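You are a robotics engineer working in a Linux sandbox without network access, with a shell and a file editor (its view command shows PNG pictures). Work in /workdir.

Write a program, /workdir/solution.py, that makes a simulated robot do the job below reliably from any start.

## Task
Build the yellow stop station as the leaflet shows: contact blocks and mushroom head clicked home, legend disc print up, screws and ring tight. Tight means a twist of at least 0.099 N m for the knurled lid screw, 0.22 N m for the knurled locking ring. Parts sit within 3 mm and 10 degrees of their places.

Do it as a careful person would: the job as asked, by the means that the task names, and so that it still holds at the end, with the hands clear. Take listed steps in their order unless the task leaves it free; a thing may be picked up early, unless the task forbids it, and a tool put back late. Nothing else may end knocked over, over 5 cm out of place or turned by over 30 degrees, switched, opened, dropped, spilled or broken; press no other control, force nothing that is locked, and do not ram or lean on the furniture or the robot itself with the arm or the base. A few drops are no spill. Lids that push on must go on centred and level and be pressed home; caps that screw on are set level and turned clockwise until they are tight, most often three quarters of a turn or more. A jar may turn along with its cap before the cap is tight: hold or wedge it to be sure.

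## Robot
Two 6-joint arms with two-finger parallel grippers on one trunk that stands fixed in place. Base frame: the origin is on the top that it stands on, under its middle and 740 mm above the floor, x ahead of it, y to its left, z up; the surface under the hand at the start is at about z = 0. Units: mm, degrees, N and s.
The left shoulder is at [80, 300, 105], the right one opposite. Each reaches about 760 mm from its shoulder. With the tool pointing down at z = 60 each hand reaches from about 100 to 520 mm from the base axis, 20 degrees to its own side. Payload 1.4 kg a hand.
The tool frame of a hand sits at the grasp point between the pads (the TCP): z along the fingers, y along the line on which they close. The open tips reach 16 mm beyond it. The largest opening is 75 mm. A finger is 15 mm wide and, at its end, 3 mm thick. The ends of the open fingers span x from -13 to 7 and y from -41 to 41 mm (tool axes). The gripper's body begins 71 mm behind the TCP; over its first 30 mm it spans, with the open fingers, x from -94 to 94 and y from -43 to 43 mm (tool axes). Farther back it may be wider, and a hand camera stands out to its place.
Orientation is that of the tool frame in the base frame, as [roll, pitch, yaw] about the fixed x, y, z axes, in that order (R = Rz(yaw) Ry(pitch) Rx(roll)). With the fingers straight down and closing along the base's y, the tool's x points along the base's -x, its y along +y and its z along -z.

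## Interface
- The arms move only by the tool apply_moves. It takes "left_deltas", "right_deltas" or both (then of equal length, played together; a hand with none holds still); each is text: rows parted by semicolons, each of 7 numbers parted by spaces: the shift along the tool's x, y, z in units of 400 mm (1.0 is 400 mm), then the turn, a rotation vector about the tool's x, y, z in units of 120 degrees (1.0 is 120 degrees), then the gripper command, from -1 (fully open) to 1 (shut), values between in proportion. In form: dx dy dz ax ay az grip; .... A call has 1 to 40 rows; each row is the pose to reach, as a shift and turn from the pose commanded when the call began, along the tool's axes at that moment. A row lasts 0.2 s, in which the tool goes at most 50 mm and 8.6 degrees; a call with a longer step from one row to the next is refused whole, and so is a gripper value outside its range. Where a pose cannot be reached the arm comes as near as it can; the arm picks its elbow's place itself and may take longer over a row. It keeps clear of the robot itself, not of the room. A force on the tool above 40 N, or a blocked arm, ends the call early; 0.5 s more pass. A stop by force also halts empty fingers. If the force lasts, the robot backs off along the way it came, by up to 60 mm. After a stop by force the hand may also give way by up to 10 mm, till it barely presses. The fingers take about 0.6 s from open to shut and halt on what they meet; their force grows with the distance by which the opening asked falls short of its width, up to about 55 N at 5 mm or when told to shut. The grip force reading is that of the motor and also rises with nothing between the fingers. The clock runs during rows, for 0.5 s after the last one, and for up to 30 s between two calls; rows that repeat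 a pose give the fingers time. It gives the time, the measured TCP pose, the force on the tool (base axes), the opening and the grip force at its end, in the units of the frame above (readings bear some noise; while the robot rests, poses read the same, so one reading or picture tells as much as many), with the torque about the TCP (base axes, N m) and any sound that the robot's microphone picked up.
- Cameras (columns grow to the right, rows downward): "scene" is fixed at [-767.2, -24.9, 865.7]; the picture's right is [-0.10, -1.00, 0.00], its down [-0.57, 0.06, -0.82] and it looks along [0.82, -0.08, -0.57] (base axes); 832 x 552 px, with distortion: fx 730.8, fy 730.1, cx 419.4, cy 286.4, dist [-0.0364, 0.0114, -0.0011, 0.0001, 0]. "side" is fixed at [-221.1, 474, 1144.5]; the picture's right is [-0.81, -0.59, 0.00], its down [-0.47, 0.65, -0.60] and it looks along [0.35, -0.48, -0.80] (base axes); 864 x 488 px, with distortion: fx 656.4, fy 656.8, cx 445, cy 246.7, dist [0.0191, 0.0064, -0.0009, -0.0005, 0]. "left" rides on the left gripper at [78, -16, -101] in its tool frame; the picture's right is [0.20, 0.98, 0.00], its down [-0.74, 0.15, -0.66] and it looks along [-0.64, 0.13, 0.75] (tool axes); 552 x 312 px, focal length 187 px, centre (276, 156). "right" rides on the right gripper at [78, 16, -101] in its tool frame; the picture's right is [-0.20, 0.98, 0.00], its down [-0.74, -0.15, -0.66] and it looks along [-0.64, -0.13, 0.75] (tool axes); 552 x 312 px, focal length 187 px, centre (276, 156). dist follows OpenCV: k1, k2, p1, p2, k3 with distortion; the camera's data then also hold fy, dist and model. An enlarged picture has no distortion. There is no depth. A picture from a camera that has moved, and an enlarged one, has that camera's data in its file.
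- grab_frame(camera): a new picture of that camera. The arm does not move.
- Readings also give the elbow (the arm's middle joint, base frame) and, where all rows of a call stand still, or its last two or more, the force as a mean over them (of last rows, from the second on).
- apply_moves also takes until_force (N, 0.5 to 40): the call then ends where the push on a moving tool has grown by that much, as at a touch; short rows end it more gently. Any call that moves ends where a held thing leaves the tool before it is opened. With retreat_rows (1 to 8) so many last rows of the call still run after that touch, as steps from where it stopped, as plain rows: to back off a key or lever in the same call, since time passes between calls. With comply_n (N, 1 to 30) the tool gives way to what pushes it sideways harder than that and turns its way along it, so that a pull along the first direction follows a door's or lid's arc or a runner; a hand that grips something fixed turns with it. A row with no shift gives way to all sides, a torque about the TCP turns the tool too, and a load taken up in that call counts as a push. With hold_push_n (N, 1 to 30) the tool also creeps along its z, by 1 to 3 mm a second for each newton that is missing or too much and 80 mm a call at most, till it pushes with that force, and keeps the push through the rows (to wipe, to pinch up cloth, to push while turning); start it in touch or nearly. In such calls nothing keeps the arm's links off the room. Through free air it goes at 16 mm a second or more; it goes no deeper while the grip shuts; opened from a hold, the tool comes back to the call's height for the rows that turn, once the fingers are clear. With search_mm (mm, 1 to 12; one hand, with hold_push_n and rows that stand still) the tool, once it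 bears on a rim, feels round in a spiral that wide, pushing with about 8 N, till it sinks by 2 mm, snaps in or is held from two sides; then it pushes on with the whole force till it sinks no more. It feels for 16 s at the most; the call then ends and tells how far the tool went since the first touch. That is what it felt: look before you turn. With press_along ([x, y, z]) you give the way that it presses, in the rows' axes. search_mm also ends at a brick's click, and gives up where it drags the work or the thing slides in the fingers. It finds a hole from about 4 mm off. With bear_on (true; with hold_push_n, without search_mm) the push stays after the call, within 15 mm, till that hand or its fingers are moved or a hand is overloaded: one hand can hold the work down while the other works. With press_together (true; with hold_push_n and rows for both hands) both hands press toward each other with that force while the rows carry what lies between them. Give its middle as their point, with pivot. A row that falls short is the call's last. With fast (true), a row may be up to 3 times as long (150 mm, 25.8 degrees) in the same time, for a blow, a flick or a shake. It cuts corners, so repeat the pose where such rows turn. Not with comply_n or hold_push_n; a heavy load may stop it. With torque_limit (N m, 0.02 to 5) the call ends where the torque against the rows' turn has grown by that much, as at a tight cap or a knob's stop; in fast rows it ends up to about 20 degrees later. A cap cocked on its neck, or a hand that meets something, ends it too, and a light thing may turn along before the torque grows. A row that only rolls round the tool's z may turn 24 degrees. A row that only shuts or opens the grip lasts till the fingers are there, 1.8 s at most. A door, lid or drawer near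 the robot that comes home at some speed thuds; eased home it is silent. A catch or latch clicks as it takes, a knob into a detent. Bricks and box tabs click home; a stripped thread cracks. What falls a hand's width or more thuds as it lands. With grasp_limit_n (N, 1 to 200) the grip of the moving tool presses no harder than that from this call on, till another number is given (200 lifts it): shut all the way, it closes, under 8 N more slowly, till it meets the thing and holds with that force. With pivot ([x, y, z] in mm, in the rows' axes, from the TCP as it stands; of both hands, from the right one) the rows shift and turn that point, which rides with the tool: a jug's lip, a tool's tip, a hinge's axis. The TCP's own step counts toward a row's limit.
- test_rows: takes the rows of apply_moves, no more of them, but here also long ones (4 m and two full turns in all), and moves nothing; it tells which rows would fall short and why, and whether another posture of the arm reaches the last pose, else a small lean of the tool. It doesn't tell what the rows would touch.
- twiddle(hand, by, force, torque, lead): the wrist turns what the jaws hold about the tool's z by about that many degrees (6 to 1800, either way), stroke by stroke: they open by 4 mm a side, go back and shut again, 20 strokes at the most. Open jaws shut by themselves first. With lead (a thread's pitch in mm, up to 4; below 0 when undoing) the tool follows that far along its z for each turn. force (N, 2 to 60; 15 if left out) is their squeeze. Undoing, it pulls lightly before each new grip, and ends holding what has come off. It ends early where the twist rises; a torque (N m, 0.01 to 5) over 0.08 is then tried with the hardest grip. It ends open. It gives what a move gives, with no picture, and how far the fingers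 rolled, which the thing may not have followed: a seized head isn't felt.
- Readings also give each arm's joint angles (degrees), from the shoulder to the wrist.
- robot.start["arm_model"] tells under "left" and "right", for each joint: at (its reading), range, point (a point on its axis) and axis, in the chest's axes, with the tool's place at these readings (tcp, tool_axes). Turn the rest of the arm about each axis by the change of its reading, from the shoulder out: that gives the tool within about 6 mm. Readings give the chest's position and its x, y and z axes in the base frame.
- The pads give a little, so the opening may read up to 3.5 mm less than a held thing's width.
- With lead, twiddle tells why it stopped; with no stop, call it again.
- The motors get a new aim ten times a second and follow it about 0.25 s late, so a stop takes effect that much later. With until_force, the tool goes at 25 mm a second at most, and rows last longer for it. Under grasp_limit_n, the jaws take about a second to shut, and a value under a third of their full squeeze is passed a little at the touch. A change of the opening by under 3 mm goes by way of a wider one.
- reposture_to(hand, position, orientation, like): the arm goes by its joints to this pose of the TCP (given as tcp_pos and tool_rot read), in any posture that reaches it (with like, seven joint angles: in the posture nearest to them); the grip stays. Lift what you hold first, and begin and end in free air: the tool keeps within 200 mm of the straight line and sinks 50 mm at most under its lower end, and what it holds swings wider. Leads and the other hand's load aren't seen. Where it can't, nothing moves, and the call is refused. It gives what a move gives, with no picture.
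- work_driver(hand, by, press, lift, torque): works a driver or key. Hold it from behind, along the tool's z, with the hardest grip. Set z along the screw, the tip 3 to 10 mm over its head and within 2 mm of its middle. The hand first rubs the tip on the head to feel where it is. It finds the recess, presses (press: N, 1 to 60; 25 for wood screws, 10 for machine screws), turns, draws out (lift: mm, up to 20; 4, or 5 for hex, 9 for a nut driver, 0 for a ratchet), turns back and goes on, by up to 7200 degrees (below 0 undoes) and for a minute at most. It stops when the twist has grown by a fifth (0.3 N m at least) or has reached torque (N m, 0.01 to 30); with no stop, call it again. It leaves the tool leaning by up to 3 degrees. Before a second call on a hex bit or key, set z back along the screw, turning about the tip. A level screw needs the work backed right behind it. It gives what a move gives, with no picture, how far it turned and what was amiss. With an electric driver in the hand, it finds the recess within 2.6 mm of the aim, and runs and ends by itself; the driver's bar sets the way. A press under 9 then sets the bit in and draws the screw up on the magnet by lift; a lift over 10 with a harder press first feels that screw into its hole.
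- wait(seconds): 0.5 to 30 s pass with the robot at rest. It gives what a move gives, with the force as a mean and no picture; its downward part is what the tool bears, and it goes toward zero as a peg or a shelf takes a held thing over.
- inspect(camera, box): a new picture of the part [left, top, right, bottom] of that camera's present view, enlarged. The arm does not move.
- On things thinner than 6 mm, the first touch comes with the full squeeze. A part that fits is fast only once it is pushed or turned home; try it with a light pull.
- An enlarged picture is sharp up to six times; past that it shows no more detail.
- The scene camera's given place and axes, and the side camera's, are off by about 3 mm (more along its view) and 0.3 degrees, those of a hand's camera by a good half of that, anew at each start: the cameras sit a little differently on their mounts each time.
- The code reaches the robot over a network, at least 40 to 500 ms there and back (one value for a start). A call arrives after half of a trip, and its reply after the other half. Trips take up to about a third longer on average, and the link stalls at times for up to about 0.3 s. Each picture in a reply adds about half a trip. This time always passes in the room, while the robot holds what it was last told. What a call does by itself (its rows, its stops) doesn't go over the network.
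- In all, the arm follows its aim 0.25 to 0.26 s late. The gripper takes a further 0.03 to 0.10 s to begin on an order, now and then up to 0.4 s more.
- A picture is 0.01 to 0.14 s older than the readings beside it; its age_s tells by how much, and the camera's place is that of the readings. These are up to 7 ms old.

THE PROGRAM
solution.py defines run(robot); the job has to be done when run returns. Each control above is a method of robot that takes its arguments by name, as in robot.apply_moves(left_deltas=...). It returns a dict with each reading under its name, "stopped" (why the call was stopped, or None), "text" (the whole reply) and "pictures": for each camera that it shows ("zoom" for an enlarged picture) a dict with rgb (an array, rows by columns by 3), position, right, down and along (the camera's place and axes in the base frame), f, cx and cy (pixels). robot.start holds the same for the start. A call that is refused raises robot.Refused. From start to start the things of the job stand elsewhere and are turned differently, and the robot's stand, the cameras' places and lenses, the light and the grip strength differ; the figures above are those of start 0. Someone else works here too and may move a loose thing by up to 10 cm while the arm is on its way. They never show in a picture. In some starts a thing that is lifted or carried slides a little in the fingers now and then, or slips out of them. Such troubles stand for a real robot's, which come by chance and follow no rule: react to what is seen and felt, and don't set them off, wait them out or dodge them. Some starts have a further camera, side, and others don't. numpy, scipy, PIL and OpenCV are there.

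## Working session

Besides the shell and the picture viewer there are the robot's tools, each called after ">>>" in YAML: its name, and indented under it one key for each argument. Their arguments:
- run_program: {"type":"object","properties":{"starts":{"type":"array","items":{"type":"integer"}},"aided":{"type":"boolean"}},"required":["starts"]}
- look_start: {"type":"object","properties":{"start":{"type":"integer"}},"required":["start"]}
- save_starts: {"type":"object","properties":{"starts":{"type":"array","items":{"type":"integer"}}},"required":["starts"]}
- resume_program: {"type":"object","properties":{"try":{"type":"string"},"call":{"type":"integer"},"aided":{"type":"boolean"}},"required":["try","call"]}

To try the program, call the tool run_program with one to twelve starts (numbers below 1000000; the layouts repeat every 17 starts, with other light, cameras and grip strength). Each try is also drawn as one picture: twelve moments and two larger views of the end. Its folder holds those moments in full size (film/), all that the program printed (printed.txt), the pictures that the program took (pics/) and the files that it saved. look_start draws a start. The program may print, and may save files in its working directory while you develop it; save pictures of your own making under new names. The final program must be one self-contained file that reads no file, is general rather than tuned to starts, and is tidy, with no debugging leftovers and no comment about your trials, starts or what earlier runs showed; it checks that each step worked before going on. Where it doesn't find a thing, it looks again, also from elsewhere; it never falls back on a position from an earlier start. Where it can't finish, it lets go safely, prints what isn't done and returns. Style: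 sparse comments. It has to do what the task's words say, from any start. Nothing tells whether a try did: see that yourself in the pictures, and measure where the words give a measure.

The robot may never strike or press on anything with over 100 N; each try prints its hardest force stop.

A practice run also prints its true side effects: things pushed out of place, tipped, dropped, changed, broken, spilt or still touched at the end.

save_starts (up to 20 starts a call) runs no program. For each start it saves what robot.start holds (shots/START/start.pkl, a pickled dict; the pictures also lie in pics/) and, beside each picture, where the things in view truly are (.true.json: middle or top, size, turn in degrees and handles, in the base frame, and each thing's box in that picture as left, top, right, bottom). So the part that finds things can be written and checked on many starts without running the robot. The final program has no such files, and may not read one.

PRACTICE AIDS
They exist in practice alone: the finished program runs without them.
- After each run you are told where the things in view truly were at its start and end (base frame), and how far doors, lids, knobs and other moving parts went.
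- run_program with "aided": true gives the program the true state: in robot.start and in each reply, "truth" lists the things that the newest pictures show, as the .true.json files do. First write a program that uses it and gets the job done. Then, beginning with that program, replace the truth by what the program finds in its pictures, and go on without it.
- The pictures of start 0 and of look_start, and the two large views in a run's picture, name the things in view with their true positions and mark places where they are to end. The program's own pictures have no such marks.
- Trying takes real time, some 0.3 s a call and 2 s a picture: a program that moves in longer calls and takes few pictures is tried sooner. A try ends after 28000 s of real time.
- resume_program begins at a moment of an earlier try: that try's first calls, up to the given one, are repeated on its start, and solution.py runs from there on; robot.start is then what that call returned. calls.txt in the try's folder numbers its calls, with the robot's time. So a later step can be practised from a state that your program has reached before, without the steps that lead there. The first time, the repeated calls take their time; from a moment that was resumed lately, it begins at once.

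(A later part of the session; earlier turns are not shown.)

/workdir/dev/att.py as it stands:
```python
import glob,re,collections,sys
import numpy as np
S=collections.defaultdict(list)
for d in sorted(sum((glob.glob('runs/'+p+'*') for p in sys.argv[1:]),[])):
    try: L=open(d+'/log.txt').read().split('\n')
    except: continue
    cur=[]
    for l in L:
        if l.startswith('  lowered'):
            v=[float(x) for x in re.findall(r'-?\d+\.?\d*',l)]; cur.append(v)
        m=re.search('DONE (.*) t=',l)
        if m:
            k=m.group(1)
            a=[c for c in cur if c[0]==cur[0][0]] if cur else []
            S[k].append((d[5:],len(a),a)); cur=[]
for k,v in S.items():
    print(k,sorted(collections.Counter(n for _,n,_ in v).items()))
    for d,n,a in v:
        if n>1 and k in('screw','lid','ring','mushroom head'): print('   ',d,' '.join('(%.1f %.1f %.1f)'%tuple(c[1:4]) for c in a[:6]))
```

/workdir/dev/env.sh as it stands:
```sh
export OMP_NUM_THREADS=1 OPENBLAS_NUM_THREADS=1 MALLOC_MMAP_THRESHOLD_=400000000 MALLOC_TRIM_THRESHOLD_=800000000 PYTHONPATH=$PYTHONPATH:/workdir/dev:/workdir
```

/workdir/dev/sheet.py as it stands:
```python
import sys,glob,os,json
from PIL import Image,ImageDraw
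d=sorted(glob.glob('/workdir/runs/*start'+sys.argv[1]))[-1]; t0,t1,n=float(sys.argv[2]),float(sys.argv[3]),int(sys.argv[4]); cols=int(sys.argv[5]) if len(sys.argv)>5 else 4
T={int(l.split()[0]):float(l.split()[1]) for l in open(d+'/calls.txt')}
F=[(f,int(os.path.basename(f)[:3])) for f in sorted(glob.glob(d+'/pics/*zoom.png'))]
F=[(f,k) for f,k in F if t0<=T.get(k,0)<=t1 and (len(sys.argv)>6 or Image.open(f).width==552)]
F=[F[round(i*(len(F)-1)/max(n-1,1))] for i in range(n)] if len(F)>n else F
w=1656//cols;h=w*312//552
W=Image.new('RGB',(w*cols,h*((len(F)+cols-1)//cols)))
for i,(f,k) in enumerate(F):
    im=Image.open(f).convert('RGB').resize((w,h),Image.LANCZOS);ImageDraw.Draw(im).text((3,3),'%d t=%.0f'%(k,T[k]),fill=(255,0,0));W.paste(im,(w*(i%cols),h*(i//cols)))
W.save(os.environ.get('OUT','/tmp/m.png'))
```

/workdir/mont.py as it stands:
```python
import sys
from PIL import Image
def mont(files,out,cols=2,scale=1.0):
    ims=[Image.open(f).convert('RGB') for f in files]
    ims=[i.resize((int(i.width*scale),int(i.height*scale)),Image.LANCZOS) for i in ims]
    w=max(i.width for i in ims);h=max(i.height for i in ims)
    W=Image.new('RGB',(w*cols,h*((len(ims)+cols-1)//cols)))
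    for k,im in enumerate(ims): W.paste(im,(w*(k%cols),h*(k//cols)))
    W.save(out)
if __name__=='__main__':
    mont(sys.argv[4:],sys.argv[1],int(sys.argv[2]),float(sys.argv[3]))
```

View /tmp/m.png

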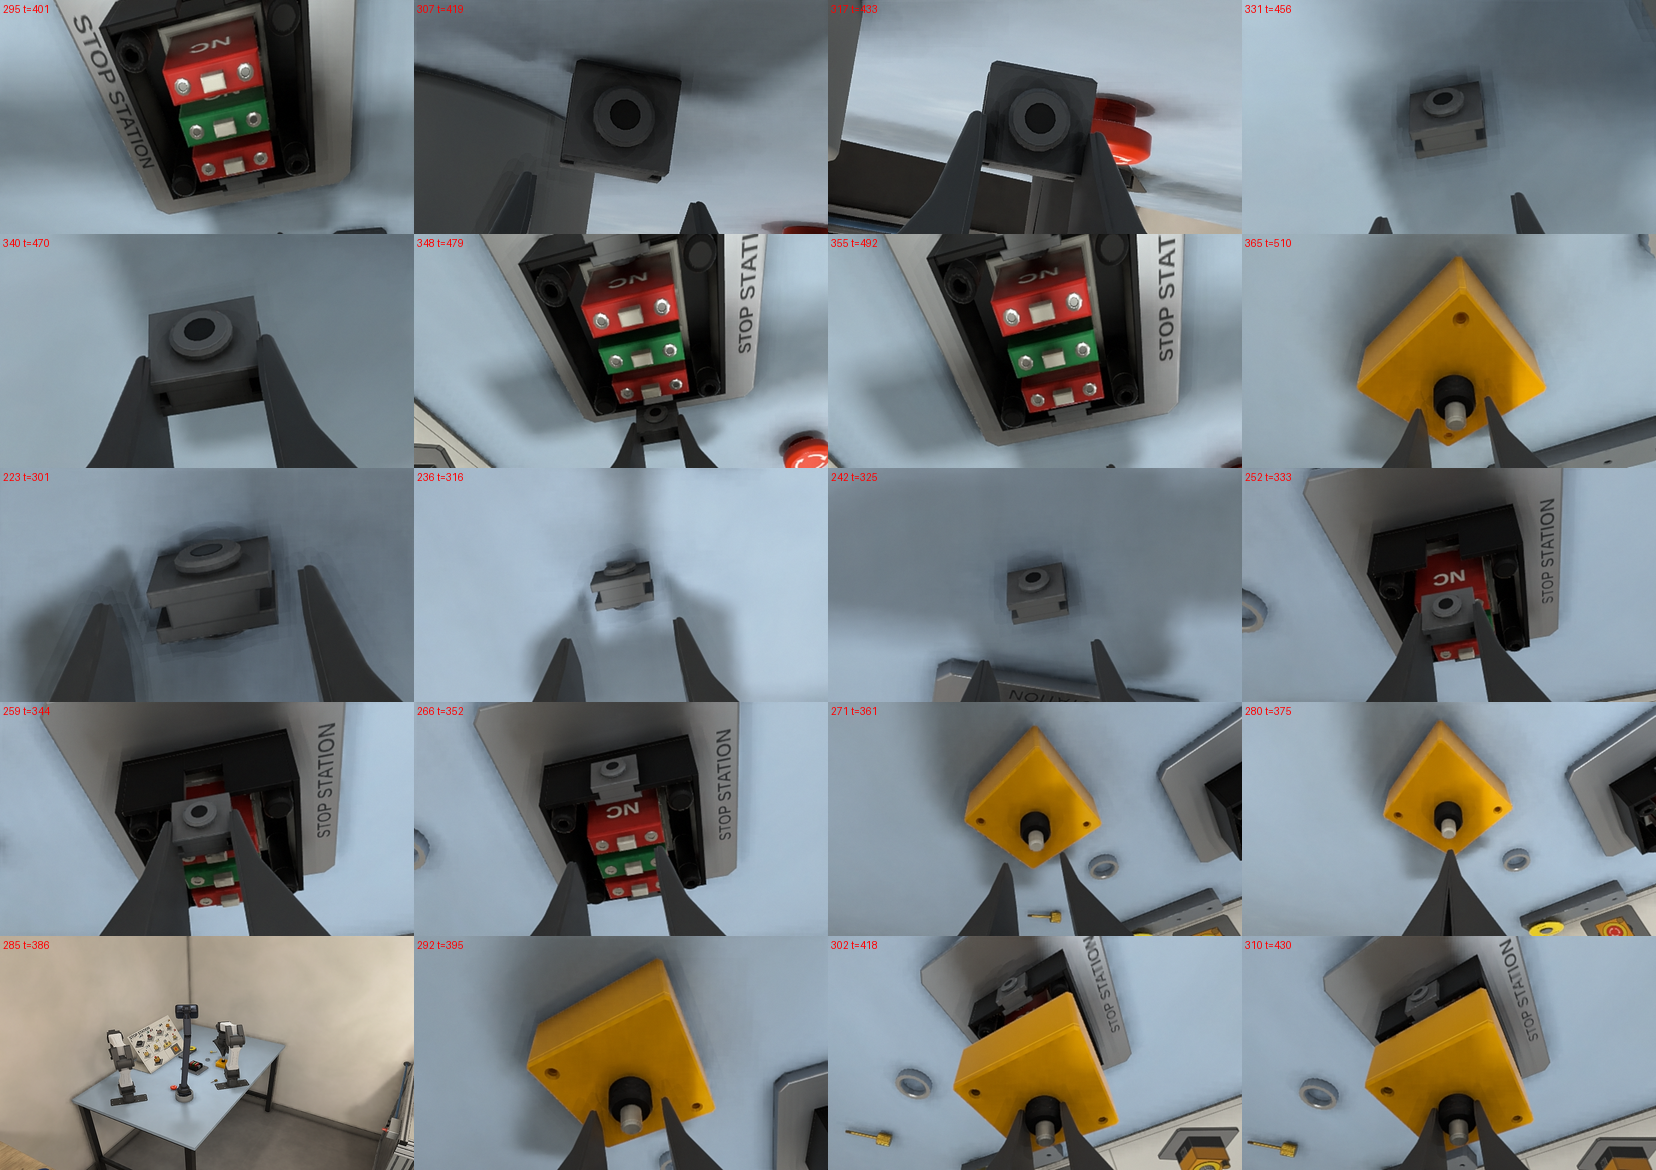

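```bash
cd /workdir && . dev/env.sh && python3 dev/sheet.py 5024 330 800 28
```

```text
(no output)
```

View /tmp/m.png

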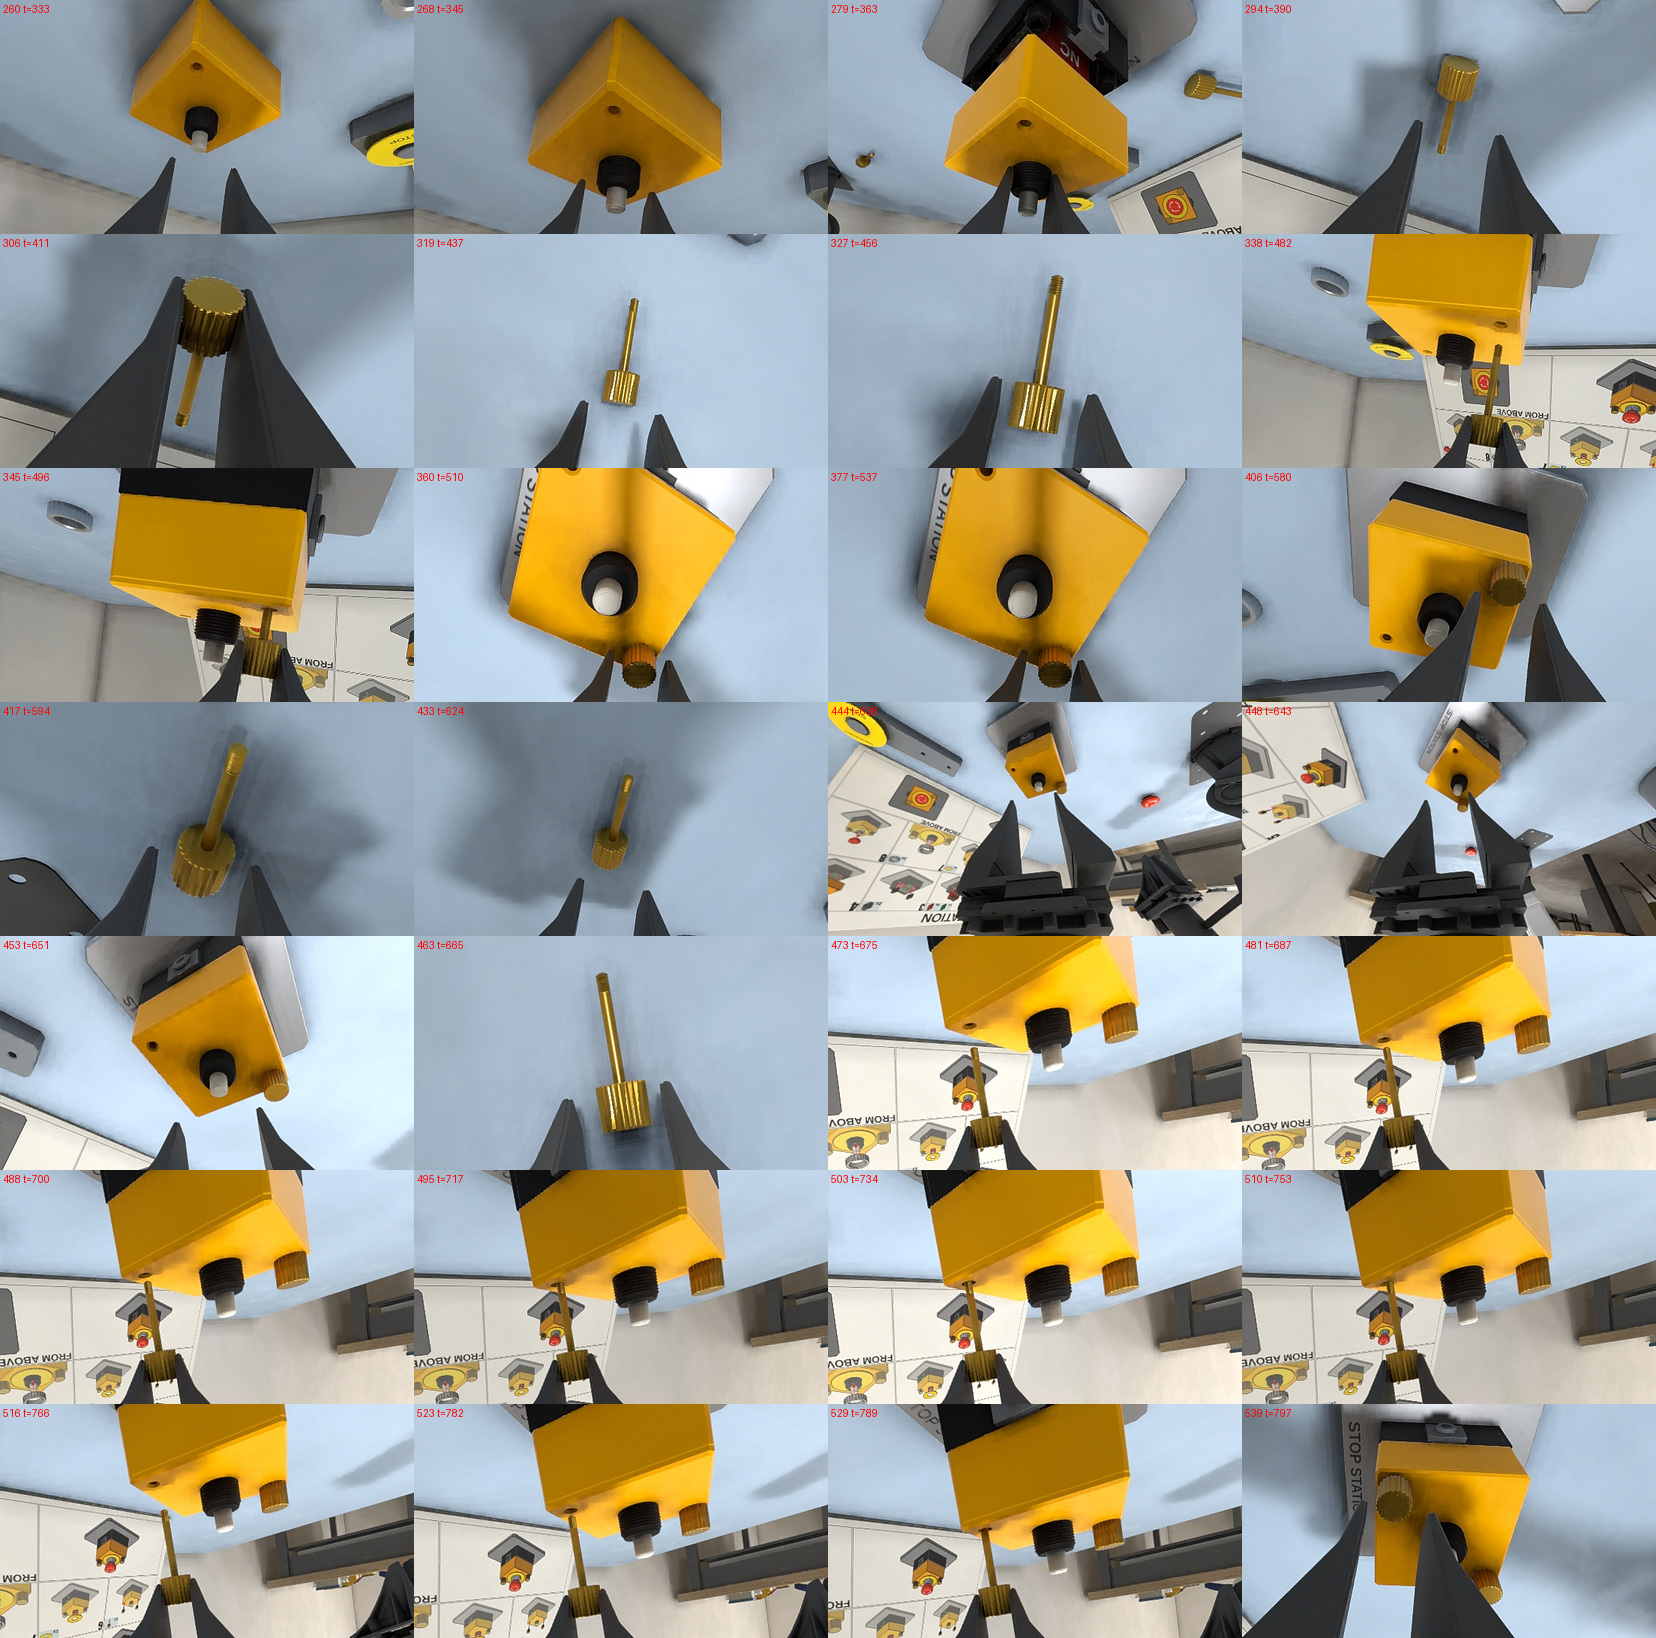

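```bash
cd /workdir && . dev/env.sh && sed -i "s/if n>1 and k in('screw','lid','ring','mushroom head')/if n>1/" dev/att.py && python3 dev/att.py 04 05 | grep -A12 -E "^(legend|grommet|green)" | grep -v "^--" | cut -c1-150 | awk '/^(lid|screw|ring)/{p=0} /^(legend|grommet|green)/{p=1} p'; sed -n 60,145p src/b_shapes.py
```

```text
green block [(1, 64), (2, 1), (6, 1)]
    041_start1114 (-3.5 1.0 4.2) (-1.9 0.6 5.6) (-0.3 -0.7 7.0) (-3.2 1.1 0.7) (-0.3 -0.0 6.7) (1.2 1.2 1.3)
    055_start4004 (-1.4 -2.8 7.2) (0.2 0.2 0.6)
grommet [(1, 111), (2, 7), (3, 5), (5, 1)]
    042_start2007 (0.4 1.0 19.2) (-2.2 -0.6 20.5) (1.0 -0.2 13.6)
    046_start2015 (-1.6 -1.2 20.7) (-2.0 -1.8 20.6) (1.0 0.2 10.2)
    046_start2019 (-0.3 -0.1 18.9) (0.9 0.1 12.2)
    046_start2022 (0.4 -0.7 16.1) (0.1 -0.3 11.4)
    050_start3009 (1.8 -0.6 20.5) (2.7 0.6 20.5) (1.6 -0.3 20.6) (3.3 -0.6 20.7) (-0.6 -0.0 9.6)
    055_start4004 (-1.0 -1.8 20.8) (-1.8 -2.1 20.7) (1.0 0.6 8.4)
    055_start4007 (-1.7 -1.7 15.9) (-1.1 0.4 11.5)
    057_start4014 (1.0 -1.8 17.1) (0.7 0.2 11.2)
    057_start4014 (1.6 -1.2 20.5) (1.7 -1.3 20.4) (-0.5 -0.1 8.2)
    057_start4032 (2.0 -0.7 20.3) (1.7 -0.7 20.3) (-0.4 -0.2 10.2)
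    057_start4033 (0.9 -0.7 16.0) (0.2 -0.1 10.6)
    058_start4012 (2.0 -1.6 20.4) (-0.9 0.0 11.0)
legend disc [(1, 50), (2, 2), (3, 4), (4, 1), (5, 1)]
    042_start2007 (-0.5 -0.5 13.0) (-0.7 -0.4 13.2) (0.4 0.7 5.2)
    046_start2014 (-0.6 -0.3 13.7) (-0.4 -1.8 15.0) (-0.1 0.6 6.0)
    046_start2022 (0.5 0.1 12.7) (3.4 -1.6 14.8) (-0.7 0.1 5.5)
    046_start2023 (-0.0 -0.1 13.7) (2.4 -0.5 15.3) (-1.3 0.3 6.5)
    057_start4037 (0.9 -0.4 16.3) (1.4 -0.3 16.0) (1.1 0.3 16.1) (2.1 0.7 15.9) (-2.2 0.0 4.9)
    058_start4012 (-0.4 0.1 13.9) (-0.7 0.3 8.8)
    058_start4021 (2.1 -0.5 15.4) (-0.7 -0.1 13.4) (0.5 0.1 14.2) (-1.2 0.3 9.3)
    058_start4037 (1.0 0.3 16.3) (-2.2 -0.2 9.6)
        self.middle = (self.points[self.sharp].min(0) + self.points[self.sharp].max(0)) / 2
        self.size = norm(self.points - self.middle, axis=1).max()

    def cast(self, pose, rays):
        """Depth, solid and face normal that each camera ray meets first."""
        eye, ways = inv(pose)[:3, 3], np.asarray(rays) @ pose[:3, :3]
        depth, solid, normal = np.full(len(rays), np.inf), np.full(len(rays), -1), np.zeros((len(rays), 3))
        centres = self.centres - eye
        near = (centres**2).sum(1) - (ways @ centres.T)**2 / (ways**2).sum(1)[:, None] < self.radii**2
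        for i in np.flatnonzero(near.any(0)):
            s, k = self.solids[i], np.flatnonzero(near[:, i])
            slope = ways[k] @ s.normals.T
            t = (s.offsets - s.normals @ eye) / np.where(slope == 0, 1e-12, slope)
            entries = np.where(slope < 0, t, -np.inf)
            entry = entries.max(1)
            hit = (entry > 0) & (entry < np.where(slope >= 0, t, np.inf).min(1)) & (entry < depth[k] - 1e-4)
            depth[k[hit]], solid[k[hit]], normal[k[hit]] = entry[hit], i, s.normals[entries.argmax(1)[hit]]
        return depth, solid, normal


def base_solids():
    solids = [box(-70, 70, -60, 60, 0, 10, "steel", 6, weight=0), box(-36, 36, -35, 35, 10, 13.2, "black", weight=0)]
    ribs = [((-26.3, 26.3, 17.2, 20.25), (-27.2, 27.2, 18.5, 21.15)),
            ((23.15, 26.3, -20.25, 20.25), (24.45, 27.2, -21.15, 21.15)),
            ((6.15, 10.85, -19.2, 19.2), (7.45, 9.55, -18.2, 18.2))]
    for foot, top in ribs:
        solids += [box(*foot, 13.2, 18.8, "shade", weight=0.3),
                   Solid([outline_at(18.8, *foot), outline_at(20, *top)], "white")]
    solids += [box(-37, 37, 33.2, 36, 10, 42, "black"), box(34.2, 37, -8.3, 8.3, 10, 24, "black")]
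    for s in (1, -1):
        solids += [box(34.2, 37, s * 8.3, s * 33.2, 10, 42, "black"),
                   lathe([(5.1, 13), (5.1, 46.5), (4.2, 47.3)], "black", shift(28, s * 27), 12)]
    return solids + [s.moved(turn("z", 180)) for s in solids[2:]]


def block_solids(colour):
    body = [outline_at(z, b - 5.97, 5.97 - b, b - 16.92, 16.92 - b) for z, b in ((0, 0), (38.2, 0), (39.7, 1.2))]
    return [Solid(body, colour), box(-2.55, 2.55, -4, 4, 39.7, 43, "white")] + [
        cylinder(2.9, 39.7, 40.2, "steel", shift(y=y), 12, weight=0.5) for y in (11.5, -11.5)]


def grommet_solids():
    boss = shift(z=9.8) @ turn("y", 90)
    half = [box(1.9, 4.9, -10.5, 10.5, 0, 18.8, "rubber", crease=0.4),
            lathe([(6, 4.9), (6, 6.75), (5.6, 7.55)], "rubber", boss, 16), cylinder(2.8, 6.5, 7.56, "black", boss, 12)]
    return [box(-1.9, 1.9, -7.7, 7.7, 1.9, 18.8, "rubber", crease=0.4)] + half + [s.moved(turn("z", 180)) for s in half]


def lid_solids():
    return [box(-36.85, 36.85, -35.85, 35.85, 0, 34.2, "yellow", 1.65),
            lathe([(10.1, 34.2), (10.1, 47.3), (9.2, 48.7)], "black"),
            lathe([(5, 48.7), (5, 58.5), (4.1, 59.5)], "white", sides=16)] + [
        cylinder(2, 33, 34.21, "hole", shift(s * 28, s * 27), 12, weight=1.2) for s in (1, -1)]


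def screw_solids():
    return [cylinder(7.75, 0, 13.8, "brass"), cylinder(1.76, -33.6, 0, "brass", sides=12)]


def disc_solids():
    return [cylinder(28.35, 0, 1.9, "lemon", sides=40), cylinder(11.3, 1, 1.91, "unknown", sides=32, weight=0.5)]


def ring_solids():
    return [cylinder(15.75, 0, 10, "table", sides=32, crease=0.3), cylinder(15.75, 10, 10.05, "steel", sides=32),
            cylinder(11.4, 9, 10.06, "unknown", sides=32, weight=0.25)]


def head_solids():
    return [lathe([(18.7, 10.1), (19.05, 10.9), (19.05, 18), (15, 21.5)], "red", sides=32),
            cylinder(11.2, 0, 10.1, "red")]


def holder_solids():
    return [box(-80, 80, -20, 20, 0, 18, "grey", 4, crease=0.5)] + [
        cylinder(2.6, 17, 18.01, "black", shift(x), 12) for x in (-65, -25)]


@functools.lru_cache(8)
def finger_model(gap):
    sections = [[(6, 0, 12.3), (6.1, 2.75, 12.3), (-6.1, 1.5, 12.3), (-6.1, 0, 12.3)],
                [(6, 0.65, -13.6), (5.95, 7.4, -13.6), (-28, 3.6, -13.6), (-28, 0.6, -13.6)],
                [(6, 3.7, -55), (6.5, 24.2, -55), (-73, 11, -55), (-73, 5, -55)]]
    sections = np.array(sections) + [0, gap / 2, 0]
    fingers = [Solid(sections[k:k + 2] * [1, s, 1], "finger") for k in (0, 1) for s in (1, -1)]
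    return Model(fingers + [box(-94, 10, -62, 62, -95, -55, "finger", weight=0)])
```

```bash
cd /workdir && for d in runs/05[578]*; do grep -B8 "DONE ring" $d/log.txt | grep wring | tail -1 | sed "s/^/$(basename $d | cut -c10-)/"; done | cut -c1-140; echo; grep -B3 -A6 "pop" runs/057_start4030/log.txt | grep -v "fit[0-9]" | cut -c1-130; grep -h SOUND runs/0[45]*/log.txt | sed -E 's/.*\[//' | sort | uniq -c | sort -rn
```

```text
4000  wring [0.12 0.22 0.19 0.26 0.31 0.28 0.17 0.3  0.38 0.29 0.47] z 92.8
4001  wring [0.02 0.14 0.11 0.12 0.16 0.18 0.2  0.22 0.28 0.35 0.35 0.37] z 95.3
4002  wring [0.08 0.13 0.15 0.18 0.21 0.22 0.38 0.29 0.35] z 96.0
4004  wring [0.09 0.13 0.16 0.26 0.2  0.15 0.15 0.39 0.35 0.45] z 93.6
4005  wring [0.05 0.29 0.16 0.14 0.16 0.41 0.38 0.45] z 93.8
4006  wring [0.1  0.1  0.14 0.19 0.2  0.2  0.26 0.29 0.27 0.3  0.25 0.24 0.34 0.37 0.35] z 93.9
4007  wring [-0.05  0.12  0.2   0.23  0.16  0.21  0.22  0.24  0.29  0.41  0.35] z 95.9
4008  wring [-0.02  0.16  0.22  0.18  0.3   0.24  0.25  0.25  0.45  0.38] z 94.9
4009  wring [0.07 0.09 0.08 0.16 0.19 0.19 0.19 0.17 0.29 0.28 0.27 0.34 0.38] z 95.4
4010  wring [0.13 0.12 0.14 0.17 0.16 0.2  0.22 0.26 0.32 0.31 0.47] z 94.3
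4011  wring [0.18 0.24 0.29 0.32 0.36 0.39] z 93.1
4013  wring [0.06 0.12 0.2  0.14 0.13 0.21 0.2  0.33 0.31 0.25 0.44] z 93.4
4014  wring [0.05 0.12 0.07 0.19 0.15 0.16 0.15 0.2  0.3  0.35 0.36 0.34] z 94.6
4015  wring [0.1  0.24 0.21 0.25 0.34 0.47] z 94.6
4016  wring [0.05 0.14 0.16 0.2  0.16 0.26 0.27 0.21 0.27 0.24 0.32 0.45] z 94.9
4021  wring [0.1  0.14 0.16 0.23 0.2  0.21 0.25 0.29 0.44 0.48] z 93.7
4030  wring [0.15 0.15 0.14 0.26 0.3  0.36 0.37] z 94.6
4031  wring [0.14 0.09 0.07 0.17 0.22 0.23 0.22 0.14 0.34 0.29 0.32 0.38] z 94.8
4032  wring [0.12 0.19 0.23 0.37 0.35 0.37] z 93.9
4033  wring [0.08 0.16 0.19 0.29 0.2  0.25 0.29 0.31 0.34 0.3  0.35] z 93.8
4037  wring [0.01 0.17 0.18 0.29 0.28 0.27 0.3  0.35 0.42] z 95.0
4012  wring [0.21 0.18 0.17 0.25 0.24 0.25 0.26 0.36 0.39] z 95.9
4021  wring [0.04 0.26 0.18 0.25 0.28 0.29 0.39 0.37] z 95.1
4027  wring [0.12 0.17 0.16 0.18 0.17 0.28 0.34 0.32 0.41] z 93.8
4029  wring [0.08 0.13 0.16 0.25 0.27 0.22 0.23 0.4  0.28 0.42] z 94.8
4037  wring [0.04 0.06 0.11 0.12 0.14 0.14 0.28 0.3  0.19 0.27 0.41 0.31 0.35] z 94.0

  lowered 0 [-0.44  0.16 -0.22  0.    0.16  0.1 ] True
  SOUND right 95.0 ['heard: pop']
  SOUND right 105.2 ['heard: snap']
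  press 18.2 F [1.16, -0.28, 19.47] z 66.4 ['heard: snap']
  SOUND right 108.6 ['heard: pop']
CHECKPOINT 98 DONE red block t=109
  plan green block [326.06 -84.67  -0.  ] right total 4.5 direct lean 12 w 33.6 0 None tilt -0.00 up [-0.  0.  1.] 
    rec right green block [326.06 -84.66  21.5 ] merit 0.97 [326.64 -82.45   1.65] up [-0. -0.  1.] 
    388 -5.4, 61.0]']
    255 'heard: snap']
      5 'heard: pop']
      4 -5.4, 61.0]', 'heard: snap']
      3 'heard: thud']
```

```bash
cd /workdir && . dev/env.sh && grep -n "" runs/057_start4030/log.txt | sed -n '/plan red block/,/DONE green/p' | cut -c1-150 | head -70; grep -E "SOUND|DONE" runs/057_start4030/log.txt; grep -l "heard: pop" runs/*/log.txt
```

```text
59:  plan red block [ 514.71 -124.77   -0.  ] right total 5.4 direct lean 22 w 33.6 0.4 None tilt -0.00 up [ 0. -0.  1.] 
60:    rec right red block [ 514.71 -124.76   21.5 ] merit 0.99 [ 515.16 -121.95    2.88] up [0.01 0.   1.  ] 
61:  fit022 right red block ok s=0.98 z=1.9 len=168 [ 1.25  2.35  3.22  0.01 -0.33  0.11]  
62:  fit023 right red block ok s=0.94 z=1.3 len=166 [ 0.12 -0.42  0.48  0.02 -0.28 -0.03]  
63:  at grasp [1.73 0.47 1.9 ]
64:  at grasp [1.35 0.25 0.74]
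65:  shut 32.9 33.6 54.9
66:  fit024 right red block(held) ok s=0.93 z=1.0 len=158 [ 0.16  0.28 -0.38  0.32 -0.72 -0.3 ]  
67:  target 0 4.5
68:  fit025 right base ok s=0.95 z=0.8 len=640 [ 0.89  0.39 -0.14  0.11 -0.12  0.04]  
69:  fit026 right red block(held) ok s=0.91 z=0.3 len=165 [-0.01  0.01 -0.    0.03 -0.09 -0.02]  
70:  fit027 right base ok s=0.95 z=1.7 len=630 [-1.28  0.55  0.2   0.04  0.03 -0.15]  
71:  fit028 right red block(held) ok s=0.91 z=0.2 len=162 [-0.01 -0.01  0.01  0.01 -0.05 -0.03]  
72:  fit029 right base ok s=0.92 z=0.7 len=431 [ 0.35 -0.39  0.14  0.05 -0.05  0.01]  
73:  fit030 right red block(held) ok s=0.91 z=0.3 len=144 [-0.01 -0.02  0.03  0.   -0.01  0.03]  
74:  miss [-1.06  0.66 10.89  0.    0.05  0.19]
75:  fit031 right base ok s=0.94 z=0.6 len=413 [ 0.44 -0.16 -0.03  0.02 -0.01  0.03]  
76:  fit032 right red block(held) ok s=0.93 z=0.2 len=142 [-0.01 -0.02  0.02  0.   -0.    0.  ]  
77:  miss [-1.05 -0.81  9.86 -0.15  0.12 -0.29]
78:  fit033 right base ok s=0.93 z=0.2 len=408 [ 0.12 -0.06  0.04  0.01 -0.    0.01]  
79:  fit034 right red block(held) ok s=0.93 z=0.2 len=135 [-0.01 -0.01  0.02  0.   -0.01  0.03]  
80:  miss [ 0.1  -0.86 10.13 -0.16  0.13 -0.14]
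81:  SOUND right 89.7 ['heard: snap']
82:  press 14 F [0.22, 1.05, 16.12] z 60.7 ['heard: snap']
83:  fit035 right base ok s=0.91 z=0.7 len=416 [ 0.29  0.17 -0.08  0.03 -0.02  0.03]  
84:  fit036 right red block(held) ok s=0.91 z=0.2 len=102 [0.   0.01 0.02 0.02 0.02 0.01]  
85:  lowered 0 [-0.44  0.16 -0.22  0.    0.16  0.1 ] True
86:  SOUND right 95.0 ['heard: pop']
87:  fit037 right base ok s=0.91 z=1.3 len=638 [-0.92  0.01  0.62 -0.05  0.08 -0.04]  
88:  SOUND right 105.2 ['heard: snap']
89:  press 18.2 F [1.16, -0.28, 19.47] z 66.4 ['heard: snap']
90:  SOUND right 108.6 ['heard: pop']
91:CHECKPOINT 98 DONE red block t=109
92:  plan green block [326.06 -84.67  -0.  ] right total 4.5 direct lean 12 w 33.6 0 None tilt -0.00 up [-0.  0.  1.] 
93:    rec right green block [326.06 -84.66  21.5 ] merit 0.97 [326.64 -82.45   1.65] up [-0. -0.  1.] 
94:  fit038 right green block ok s=0.94 z=2.3 len=173 [-0.59 -2.13  0.97 -0.1   0.06  0.02]  
95:  fit039 right green block ok s=0.89 z=1.8 len=169 [-0.65 -0.06  0.84 -0.03  0.11 -0.1 ]  
96:  fit040 right green block ok s=0.91 z=0.7 len=171 [-0.19  0.34  0.21  0.02  0.02 -0.1 ]  
97:  fit041 right green block ok s=0.92 z=0.6 len=172 [ 0.34 -0.14  0.08 -0.    0.04  0.04]  
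98:  at grasp [ 0.05 -0.12  1.38]
99:  at grasp [0.46 0.21 0.33]
100:  shut 33.2 33.6 54.9
101:  fit042 right green block(held) ok s=0.91 z=0.4 len=154 [-0.31  0.07  0.14  0.07  0.35  0.18]  
102:  target 0 4.3
103:  fit043 right base ok s=0.90 z=1.3 len=684 [-0.87  1.12 -0.34  0.04  0.06 -0.1 ]  
104:  fit044 right green block(held) ok s=0.81 z=0.4 len=158 [ 0.07 -0.    0.    0.01 -0.01  0.02]  
105:  fit045 right base ok s=0.91 z=1.2 len=714 [ 0.28  0.12 -0.32  0.01 -0.03  0.04]  
106:  fit046 right green block(held) ok s=0.90 z=0.4 len=161 [ 0.07 -0.01  0.01 -0.   -0.04 -0.  ]  
107:  fit047 right base ok s=0.90 z=0.6 len=543 [ 0.24 -0.16 -0.29  0.    0.02  0.04]  
108:  fit048 right green block(held) ok s=0.78 z=0.2 len=113 [ 0.02 -0.    0.03 -0.03 -0.03  0.02]  
109:  miss [-1.38 -0.38 11.1  -0.07  0.04 -0.07]
110:  fit049 right base ok s=0.90 z=0.4 len=540 [ 0.2  -0.16 -0.01 -0.01  0.01  0.03]  
111:  fit050 right green block(held) ok s=0.84 z=0.2 len=98 [ 0.01 -0.    0.03 -0.02 -0.02 -0.  ]  
112:  miss [-0.75  0.15  9.57  0.03 -0.08  0.1 ]
113:  SOUND right 151.6 ['heard: snap']
114:  press 14 F [0.24, -0.14, 15.53] z 56.2 ['heard: snap']
115:  fit051 right base ok s=0.90 z=1.7 len=538 [ 1.34 -0.25 -0.17  0.02 -0.01  0.18]  
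116:  fit052 right green block(held) ok s=0.82 z=0.2 len=75 [ 0.   -0.    0.02 -0.   -0.01  0.01]  
117:  lowered 0 [-0.43  0.09 -0.39 -0.21  0.1  -0.1 ] True
118:CHECKPOINT 129 DONE green block t=157
119:  plan red block [ 282.17 -384.92   -0.01] right total 5.2 direct lean 12 w 33.6 0 None tilt -0.00 up [-0. -0.  1.] 
120:    rec right red block [ 282.17 -384.92   21.49] merit 0.98 [ 281.28 -384.53   -0.05] up [ 0. -0.  1.] 
121:  fit053 right red block ok s=0.97 z=0.7 len=172 [-0.29  0.87 -0.24 -0.07  0.01 -0.07]  
122:  fit054 right red block ok s=0.96 z=0.6 len=174 [-0.16  0.31  0.06 -0.04 -0.04 -0.02]  
123:  at grasp [-0.67 -0.07 -0.11]
124:  shut 32.9 33.6 55.3
125:  fit055 right red block(held) ok s=0.94 z=0.4 len=154 [ 0.15  0.18  0.09  0.24 -0.01 -0.03]  
126:  target 0 4.8
127:  fit056 right base ok s=0.92 z=0.8 len=745 [ 0.66  0.12 -0.37  0.04 -0.04  0.11]  
128:  fit057 right red block(held) ok s=0.94 z=0.3 len=149 [-0.03  0.   -0.01  0.02  0.   -0.02]  
  SOUND right 89.7 ['heard: snap']
  SOUND right 95.0 ['heard: pop']
  SOUND right 105.2 ['heard: snap']
  SOUND right 108.6 ['heard: pop']
CHECKPOINT 98 DONE red block t=109
  SOUND right 151.6 ['heard: snap']
CHECKPOINT 129 DONE green block t=157
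  SOUND right 194.2 ['heard: snap']
CHECKPOINT 155 DONE red block t=202
CHECKPOINT 180 DONE grommet t=236
CHECKPOINT 208 DONE grommet t=284
CHECKPOINT 236 DONE lid t=329
CHECKPOINT 356 DONE screw t=552
CHECKPOINT 466 DONE screw t=769
CHECKPOINT 493 DONE legend disc t=810
CHECKPOINT 587 DONE ring t=990
  SOUND right 1030.1 ['heard: snap']
CHECKPOINT 613 DONE mushroom head t=1035
runs/024_start1021/log.txt
runs/036_start1107/log.txt
runs/036_start1111/log.txt
runs/036_start1114/log.txt
runs/036_start1120/log.txt
runs/037_start1120/log.txt
runs/041_start1114/log.txt
runs/046_start2015/log.txt
runs/049_start3006/log.txt
runs/057_start4030/log.txt
```

```bash
cd /workdir && for f in $(grep -l "heard: pop" runs/*/log.txt); do echo "== $f"; grep -v "fit[0-9]\| rec \|best_of\|miss\|at grasp\|shut\|target\|table" $f | grep -B4 -A3 "heard: pop" | cut -c1-125; done | head -120; sed -n '78,100p' runs/057_start4030/calls.txt
```

```text
== runs/024_start1021/log.txt
  lowered 11.5 [-0.84  0.31 11.53 -0.23  0.43 -0.25] False
  height grommet 0.85 [ 0.18 -0.26 -0.09 -0.    0.05 -0.19]
CHECKPOINT 212 DONE grommet t=269
  plan grommet [ 654.17 -224.1     0.01] right total 9.6 direct lean 50 w 21 0.0 None tilt 0.00
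  SOUND right 319.7 ['heard: pop']
  lowered 11.5 [-2.91 -0.43 15.18 -0.66  0.86 -0.22] False
  lowered 11.5 [-2.69  0.71 11.76 -0.25  0.68 -0.3 ] False
  height grommet 0.51 [-0.45  2.29  4.41 -0.46  0.63  0.04]
== runs/036_start1107/log.txt
  plan green block [113.29 -77.21  -0.01] right total 3.4 direct lean 12 w 33.6 0 None tilt -0.00 up [-0. -0.  1.] 
  SOUND right 149.8 ['heard: snap']
  press 14 F [-0.99, -0.5, 15.12] z 56.1 ['heard: snap']
  lowered 0 [ 3.86  0.84  0.38  0.28 -1.45  0.33] True
  SOUND right 152.8 ['heard: pop']
  press 14 F [1.72, 0.73, 14.95] z 62.5 []
  lowered 0 [ 0.16 -0.26  7.23 -0.82 -0.64 -0.29] True
  press 21.0 F [1.78, 0.98, 22.21] z 61.4 []
--
  press 21.0 F [1.8, 0.44, 21.43] z 61.7 []
  lowered 0 [ 0.11  0.88  6.84 -0.06 -0.69 -0.02] True
  press 28 F [0.62, 0.16, 26.69] z 57.0 []
  lowered 0 [ 0.41  0.08  6.54 -0.15 -0.66 -0.29] True
  SOUND right 216.2 ['heard: pop']
TROUBLE the green block doesn't go in t=216
  SOUND right 237.9 ['heard: snap']
  press 14 F [1.38, -0.16, 15.95] z 56.1 []
== runs/036_start1111/log.txt
  height grommet 0.81 [ 0.3  -0.23  1.08  0.5   0.54 -0.18]
  height grommet 0.84 [ 0.32 -0.17  1.11  0.45  0.63 -0.15]
CHECKPOINT 212 DONE grommet t=438
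  plan grommet [71.03 40.33  0.  ] left total 10.8 direct lean 40 w 21 0 None tilt 0.00 up [ 0. -0.  1.] 
  SOUND left 532.5 ['heard: pop']
  lowered 11.5 [-4.51  1.11 16.44  0.52  1.38  0.09] False
  lowered 11.5 [-2.67 -0.86 15.54  0.4   1.33  0.16] False
  lowered 11.5 [-2.72  0.81 16.28  0.12  1.11  1.16] False
== runs/036_start1114/log.txt
  plan red block [188.94   0.55  -0.  ] left total 4.7 direct lean 12 w 33.6 0 None tilt 0.00 up [ 0. -0.  1.] 
  SOUND left 101.6 ['heard: snap']
  press 14 F [-0.08, 0.6, 13.37] z 55.3 ['heard: snap']
  lowered 0 [ 1.2  -0.35  1.5  -0.04 -0.35  0.12] True
  SOUND left 104.9 ['heard: pop']
CHECKPOINT 85 DONE red block t=107
  plan green block [293.08 383.36  -0.  ] left total 4.1 direct lean 12 w 33.6 0 None tilt 0.00 up [ 0. -0.  1.] 
  SOUND left 149.3 ['heard: snap']
  press 14 F [1.75, -0.24, 13.01] z 55.9 ['heard: snap']
  lowered 0 [-3.51  0.54  0.23  0.29  1.48 -0.27] True
  SOUND left 152.5 ['heard: pop']
  press 14 F [0.89, -1.37, 15.53] z 62.7 []
  lowered 0 [ 0.92  0.55  7.06 -0.25  0.46 -0.24] True
  press 21.0 F [0.56, -1.5, 21.51] z 60.7 []
--
TROUBLE the green block doesn't go in t=212
  SOUND left 232.5 ['heard: snap']
  press 14 F [0.97, -0.92, 14.87] z 56.1 ['heard: snap']
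  lowered 0 [-3.24  0.73  0.43  0.11  1.16 -0.32] True
  SOUND left 235.9 ['heard: pop']
  press 14 F [1.11, -1.51, 15.66] z 62.3 []
  lowered 0 [ 0.17 -0.64  6.96 -0.25  0.68  0.06] True
  press 21.0 F [0.58, -1.37, 21.72] z 61.0 []
--
  STOP left 296.8 stopped in row 9 (left hand): the force on the tool passed its limit at 40 N (the readings are from after t
  press 28 F None z 56.5 ['heard: snap', 'stops so far: 1, the hardest at 40 N', 'stopped in row 9 (left hand): the force on 
  SOUND left 298.1 ['stops so far: 1, the hardest at 40 N']
  lowered 0 [-3.75  0.5  -0.14  0.17  1.13 -0.54] True
  SOUND left 299.9 ['heard: pop', 'stops so far: 1, the hardest at 40 N']
  SOUND left 301.8 ['stops so far: 1, the hardest at 40 N']
TROUBLE the green block doesn't go in t=302
  SOUND left 303.2 ['stops so far: 1, the hardest at 40 N']
--
  SOUND left 322.4 ['heard: snap', 'stops so far: 1, the hardest at 40 N']
  press 14 F [0.95, 0.04, 15.46] z 55.5 ['heard: snap', 'stops so far: 1, the hardest at 40 N']
  SOUND left 323.7 ['stops so far: 1, the hardest at 40 N']
  lowered 0 [-2.99  0.84  0.49  0.17  1.31 -0.46] True
  SOUND left 325.6 ['heard: pop', 'stops so far: 1, the hardest at 40 N']
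  SOUND left 328.9 ['stops so far: 1, the hardest at 40 N']
  SOUND left 332.8 ['stops so far: 1, the hardest at 40 N']
  SOUND left 336.1 ['stops so far: 1, the hardest at 40 N']
== runs/036_start1120/log.txt
  plan red block [440.12 -89.2   -0.01] right total 5.7 direct lean 22 w 33.6 0.4 None tilt -0.00 up [-0. -0.  1.] 
  SOUND right 120.3 ['heard: snap']
  press 14 F [1.64, 0.6, 12.48] z 59.0 ['heard: snap']
  lowered 0 [ 0.48  0.59  0.26  0.13 -0.08 -0.37] True
  SOUND right 123.2 ['heard: pop']
CHECKPOINT 91 DONE red block t=126
  plan green block [ 502.8  -128.22   -0.03] right total 4.8 direct lean 22 w 33.6 0 None tilt 0.00 up [-0. -0.  1.] 
  SOUND right 168.0 ['heard: snap']
== runs/037_start1120/log.txt
0 ['right_tcp_pos: [364.0, -176.9, 56.4]', 'right_tool_rot: [-178.7, 18.2, 134.5]', 'right_contact_force: [-0.1, -0.1, -0.2]'
[{'name': 'contact block', 'centre': [366.0, -176.0, 35.0], 'size': [12.0, 34.0, 44.0], 'yaw': -44.0, 'tilt': 1, 'foot_top_z'
39.9 ['right_tcp_pos: [364.4, -177.1, 56.7]', 'right_tool_rot: [-178.7, 18.3, 134.6]', 'right_contact_force: [0.3, 0.2, -0.5]
[{'name': 'contact block', 'centre': [366.0, -175.0, 35.0], 'size': [12.0, 34.0, 44.0], 'yaw': -44.0, 'tilt': 0, 'foot_top_z'
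== runs/041_start1114/log.txt
  plan red block [322.85 244.08  -0.  ] left total 4.9 direct lean 12 w 33.6 0 None tilt 0.00 up [-0. -0.  1.] 
  SOUND left 399.3 ['heard: snap']
  press 14 F [0.66, -0.01, 11.63] z 56.3 ['heard: snap']
  lowered 0 [ 0.25  1.18 -0.13  0.04  0.63 -0.6 ] True
  SOUND left 402.8 ['heard: pop']
  press 18.2 F [0.49, -0.69, 17.43] z 66.4 []
  press 18.2 F [-0.59, -0.11, 18.81] z 66.4 []
  SOUND left 444.3 ['heard: snap']
== runs/046_start2015/log.txt
  plan red block [299.53 338.83  -0.  ] left total 4.7 direct lean 12 w 33.6 0 None tilt -0.00 up [0. 0. 1.] 
  SOUND left 243.3 ['heard: snap']
  press 14 F [1.37, -1.88, 13.4] z 56.5 ['heard: snap']
  lowered 0 [ 0.44  0.15  0.55  0.17 -0.24 -0.01] True
  SOUND left 248.8 ['heard: pop']
  press 18.2 F [-0.55, -0.66, 18.15] z 65.1 []
  press 18.2 F [0.37, 0.08, 19.52] z 65.4 []
  SOUND left 287.9 ['heard: snap']
== runs/049_start3006/log.txt
  plan green block [ 359.79 -271.7    -0.01] right total 3.4 direct lean 12 w 33.6 0 None tilt -0.00 up [ 0. -0.  1.] 
  SOUND right 237.3 ['heard: snap']
  press 14 F [1.24, 0.59, 16.72] z 57.3 []
  lowered 0 [ 0.06  0.16  0.1   0.21 -0.14 -0.22] True
  SOUND right 242.8 ['heard: pop']
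  SOUND right 256.1 ['heard: snap']
  press 18.2 F [1.42, 0.13, 19.77] z 65.6 ['heard: snap']
  press 18.2 F [1.57, 0.41, 19.48] z 65.3 []
== runs/057_start4030/log.txt
78 73.9 s apply_moves
79 77.1 s apply_moves
80 77.1 s inspect
81 80.7 s apply_moves
82 80.8 s inspect
83 84.4 s apply_moves
84 84.5 s inspect
85 87.1 s apply_moves
86 89.7 s apply_moves
87 90.9 s apply_moves
88 91.0 s inspect
89 92.4 s apply_moves
90 95.0 s apply_moves
91 96.0 s apply_moves
92 97.0 s apply_moves
93 97.1 s inspect
94 100.6 s apply_moves
95 102.6 s apply_moves
96 105.2 s apply_moves
97 106.4 s apply_moves
98 108.6 s apply_moves
99 108.8 s inspect
100 111.4 s apply_moves
```

```bash
cd /workdir && . dev/env.sh && R=runs/057_start4030/fits; grep -n "right base" runs/057_start4030/log.txt | sed -n '10,30p' | cut -c1-60; python3 mont.py /tmp/m.png 3 1 $R/035.jpg $R/037.jpg $R/043.jpg $R/047.jpg $R/051.jpg $R/056.jpg
```

```text
83:  fit035 right base ok s=0.91 z=0.7 len=416 [ 0.29  0.17 
87:  fit037 right base ok s=0.91 z=1.3 len=638 [-0.92  0.01 
103:  fit043 right base ok s=0.90 z=1.3 len=684 [-0.87  1.12
105:  fit045 right base ok s=0.91 z=1.2 len=714 [ 0.28  0.12
107:  fit047 right base ok s=0.90 z=0.6 len=543 [ 0.24 -0.16
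110:  fit049 right base ok s=0.90 z=0.4 len=540 [ 0.2  -0.16
115:  fit051 right base ok s=0.90 z=1.7 len=538 [ 1.34 -0.25
127:  fit056 right base ok s=0.92 z=0.8 len=745 [ 0.66  0.12
129:  fit058 right base ok s=0.93 z=0.3 len=707 [ 0.06 -0.06
131:  fit060 right base ok s=0.91 z=0.5 len=656 [-0.15 -0.2 
134:  fit062 right base ok s=0.91 z=0.4 len=662 [-0.19  0.01
139:  fit064 right base ok s=0.92 z=1.2 len=653 [-0.28  0.61
152:  fit069 right base ok s=0.88 z=0.9 len=578 [ 0.7  -0.26
154:  fit071 right base ok s=0.92 z=0.6 len=565 [-0.5   0.19
156:  fit073 right base ok s=0.86 z=0.5 len=647 [-0.08 -0.18
159:  fit075 right base ok s=0.85 z=0.9 len=674 [-0.3  -0.18
162:  fit077 right base ok s=0.87 z=0.7 len=647 [ 0.68 -0.26
166:  fit079 right base ok s=0.87 z=0.4 len=647 [ 0.03  0.04
181:  fit086 right base ok s=0.91 z=1.4 len=540 [-1.43  0.81
183:  fit088 right base ok s=0.92 z=0.6 len=539 [ 0.08 -0.21
185:  fit090 right base ok s=0.89 z=1.1 len=542 [ 0.45  0.13
```

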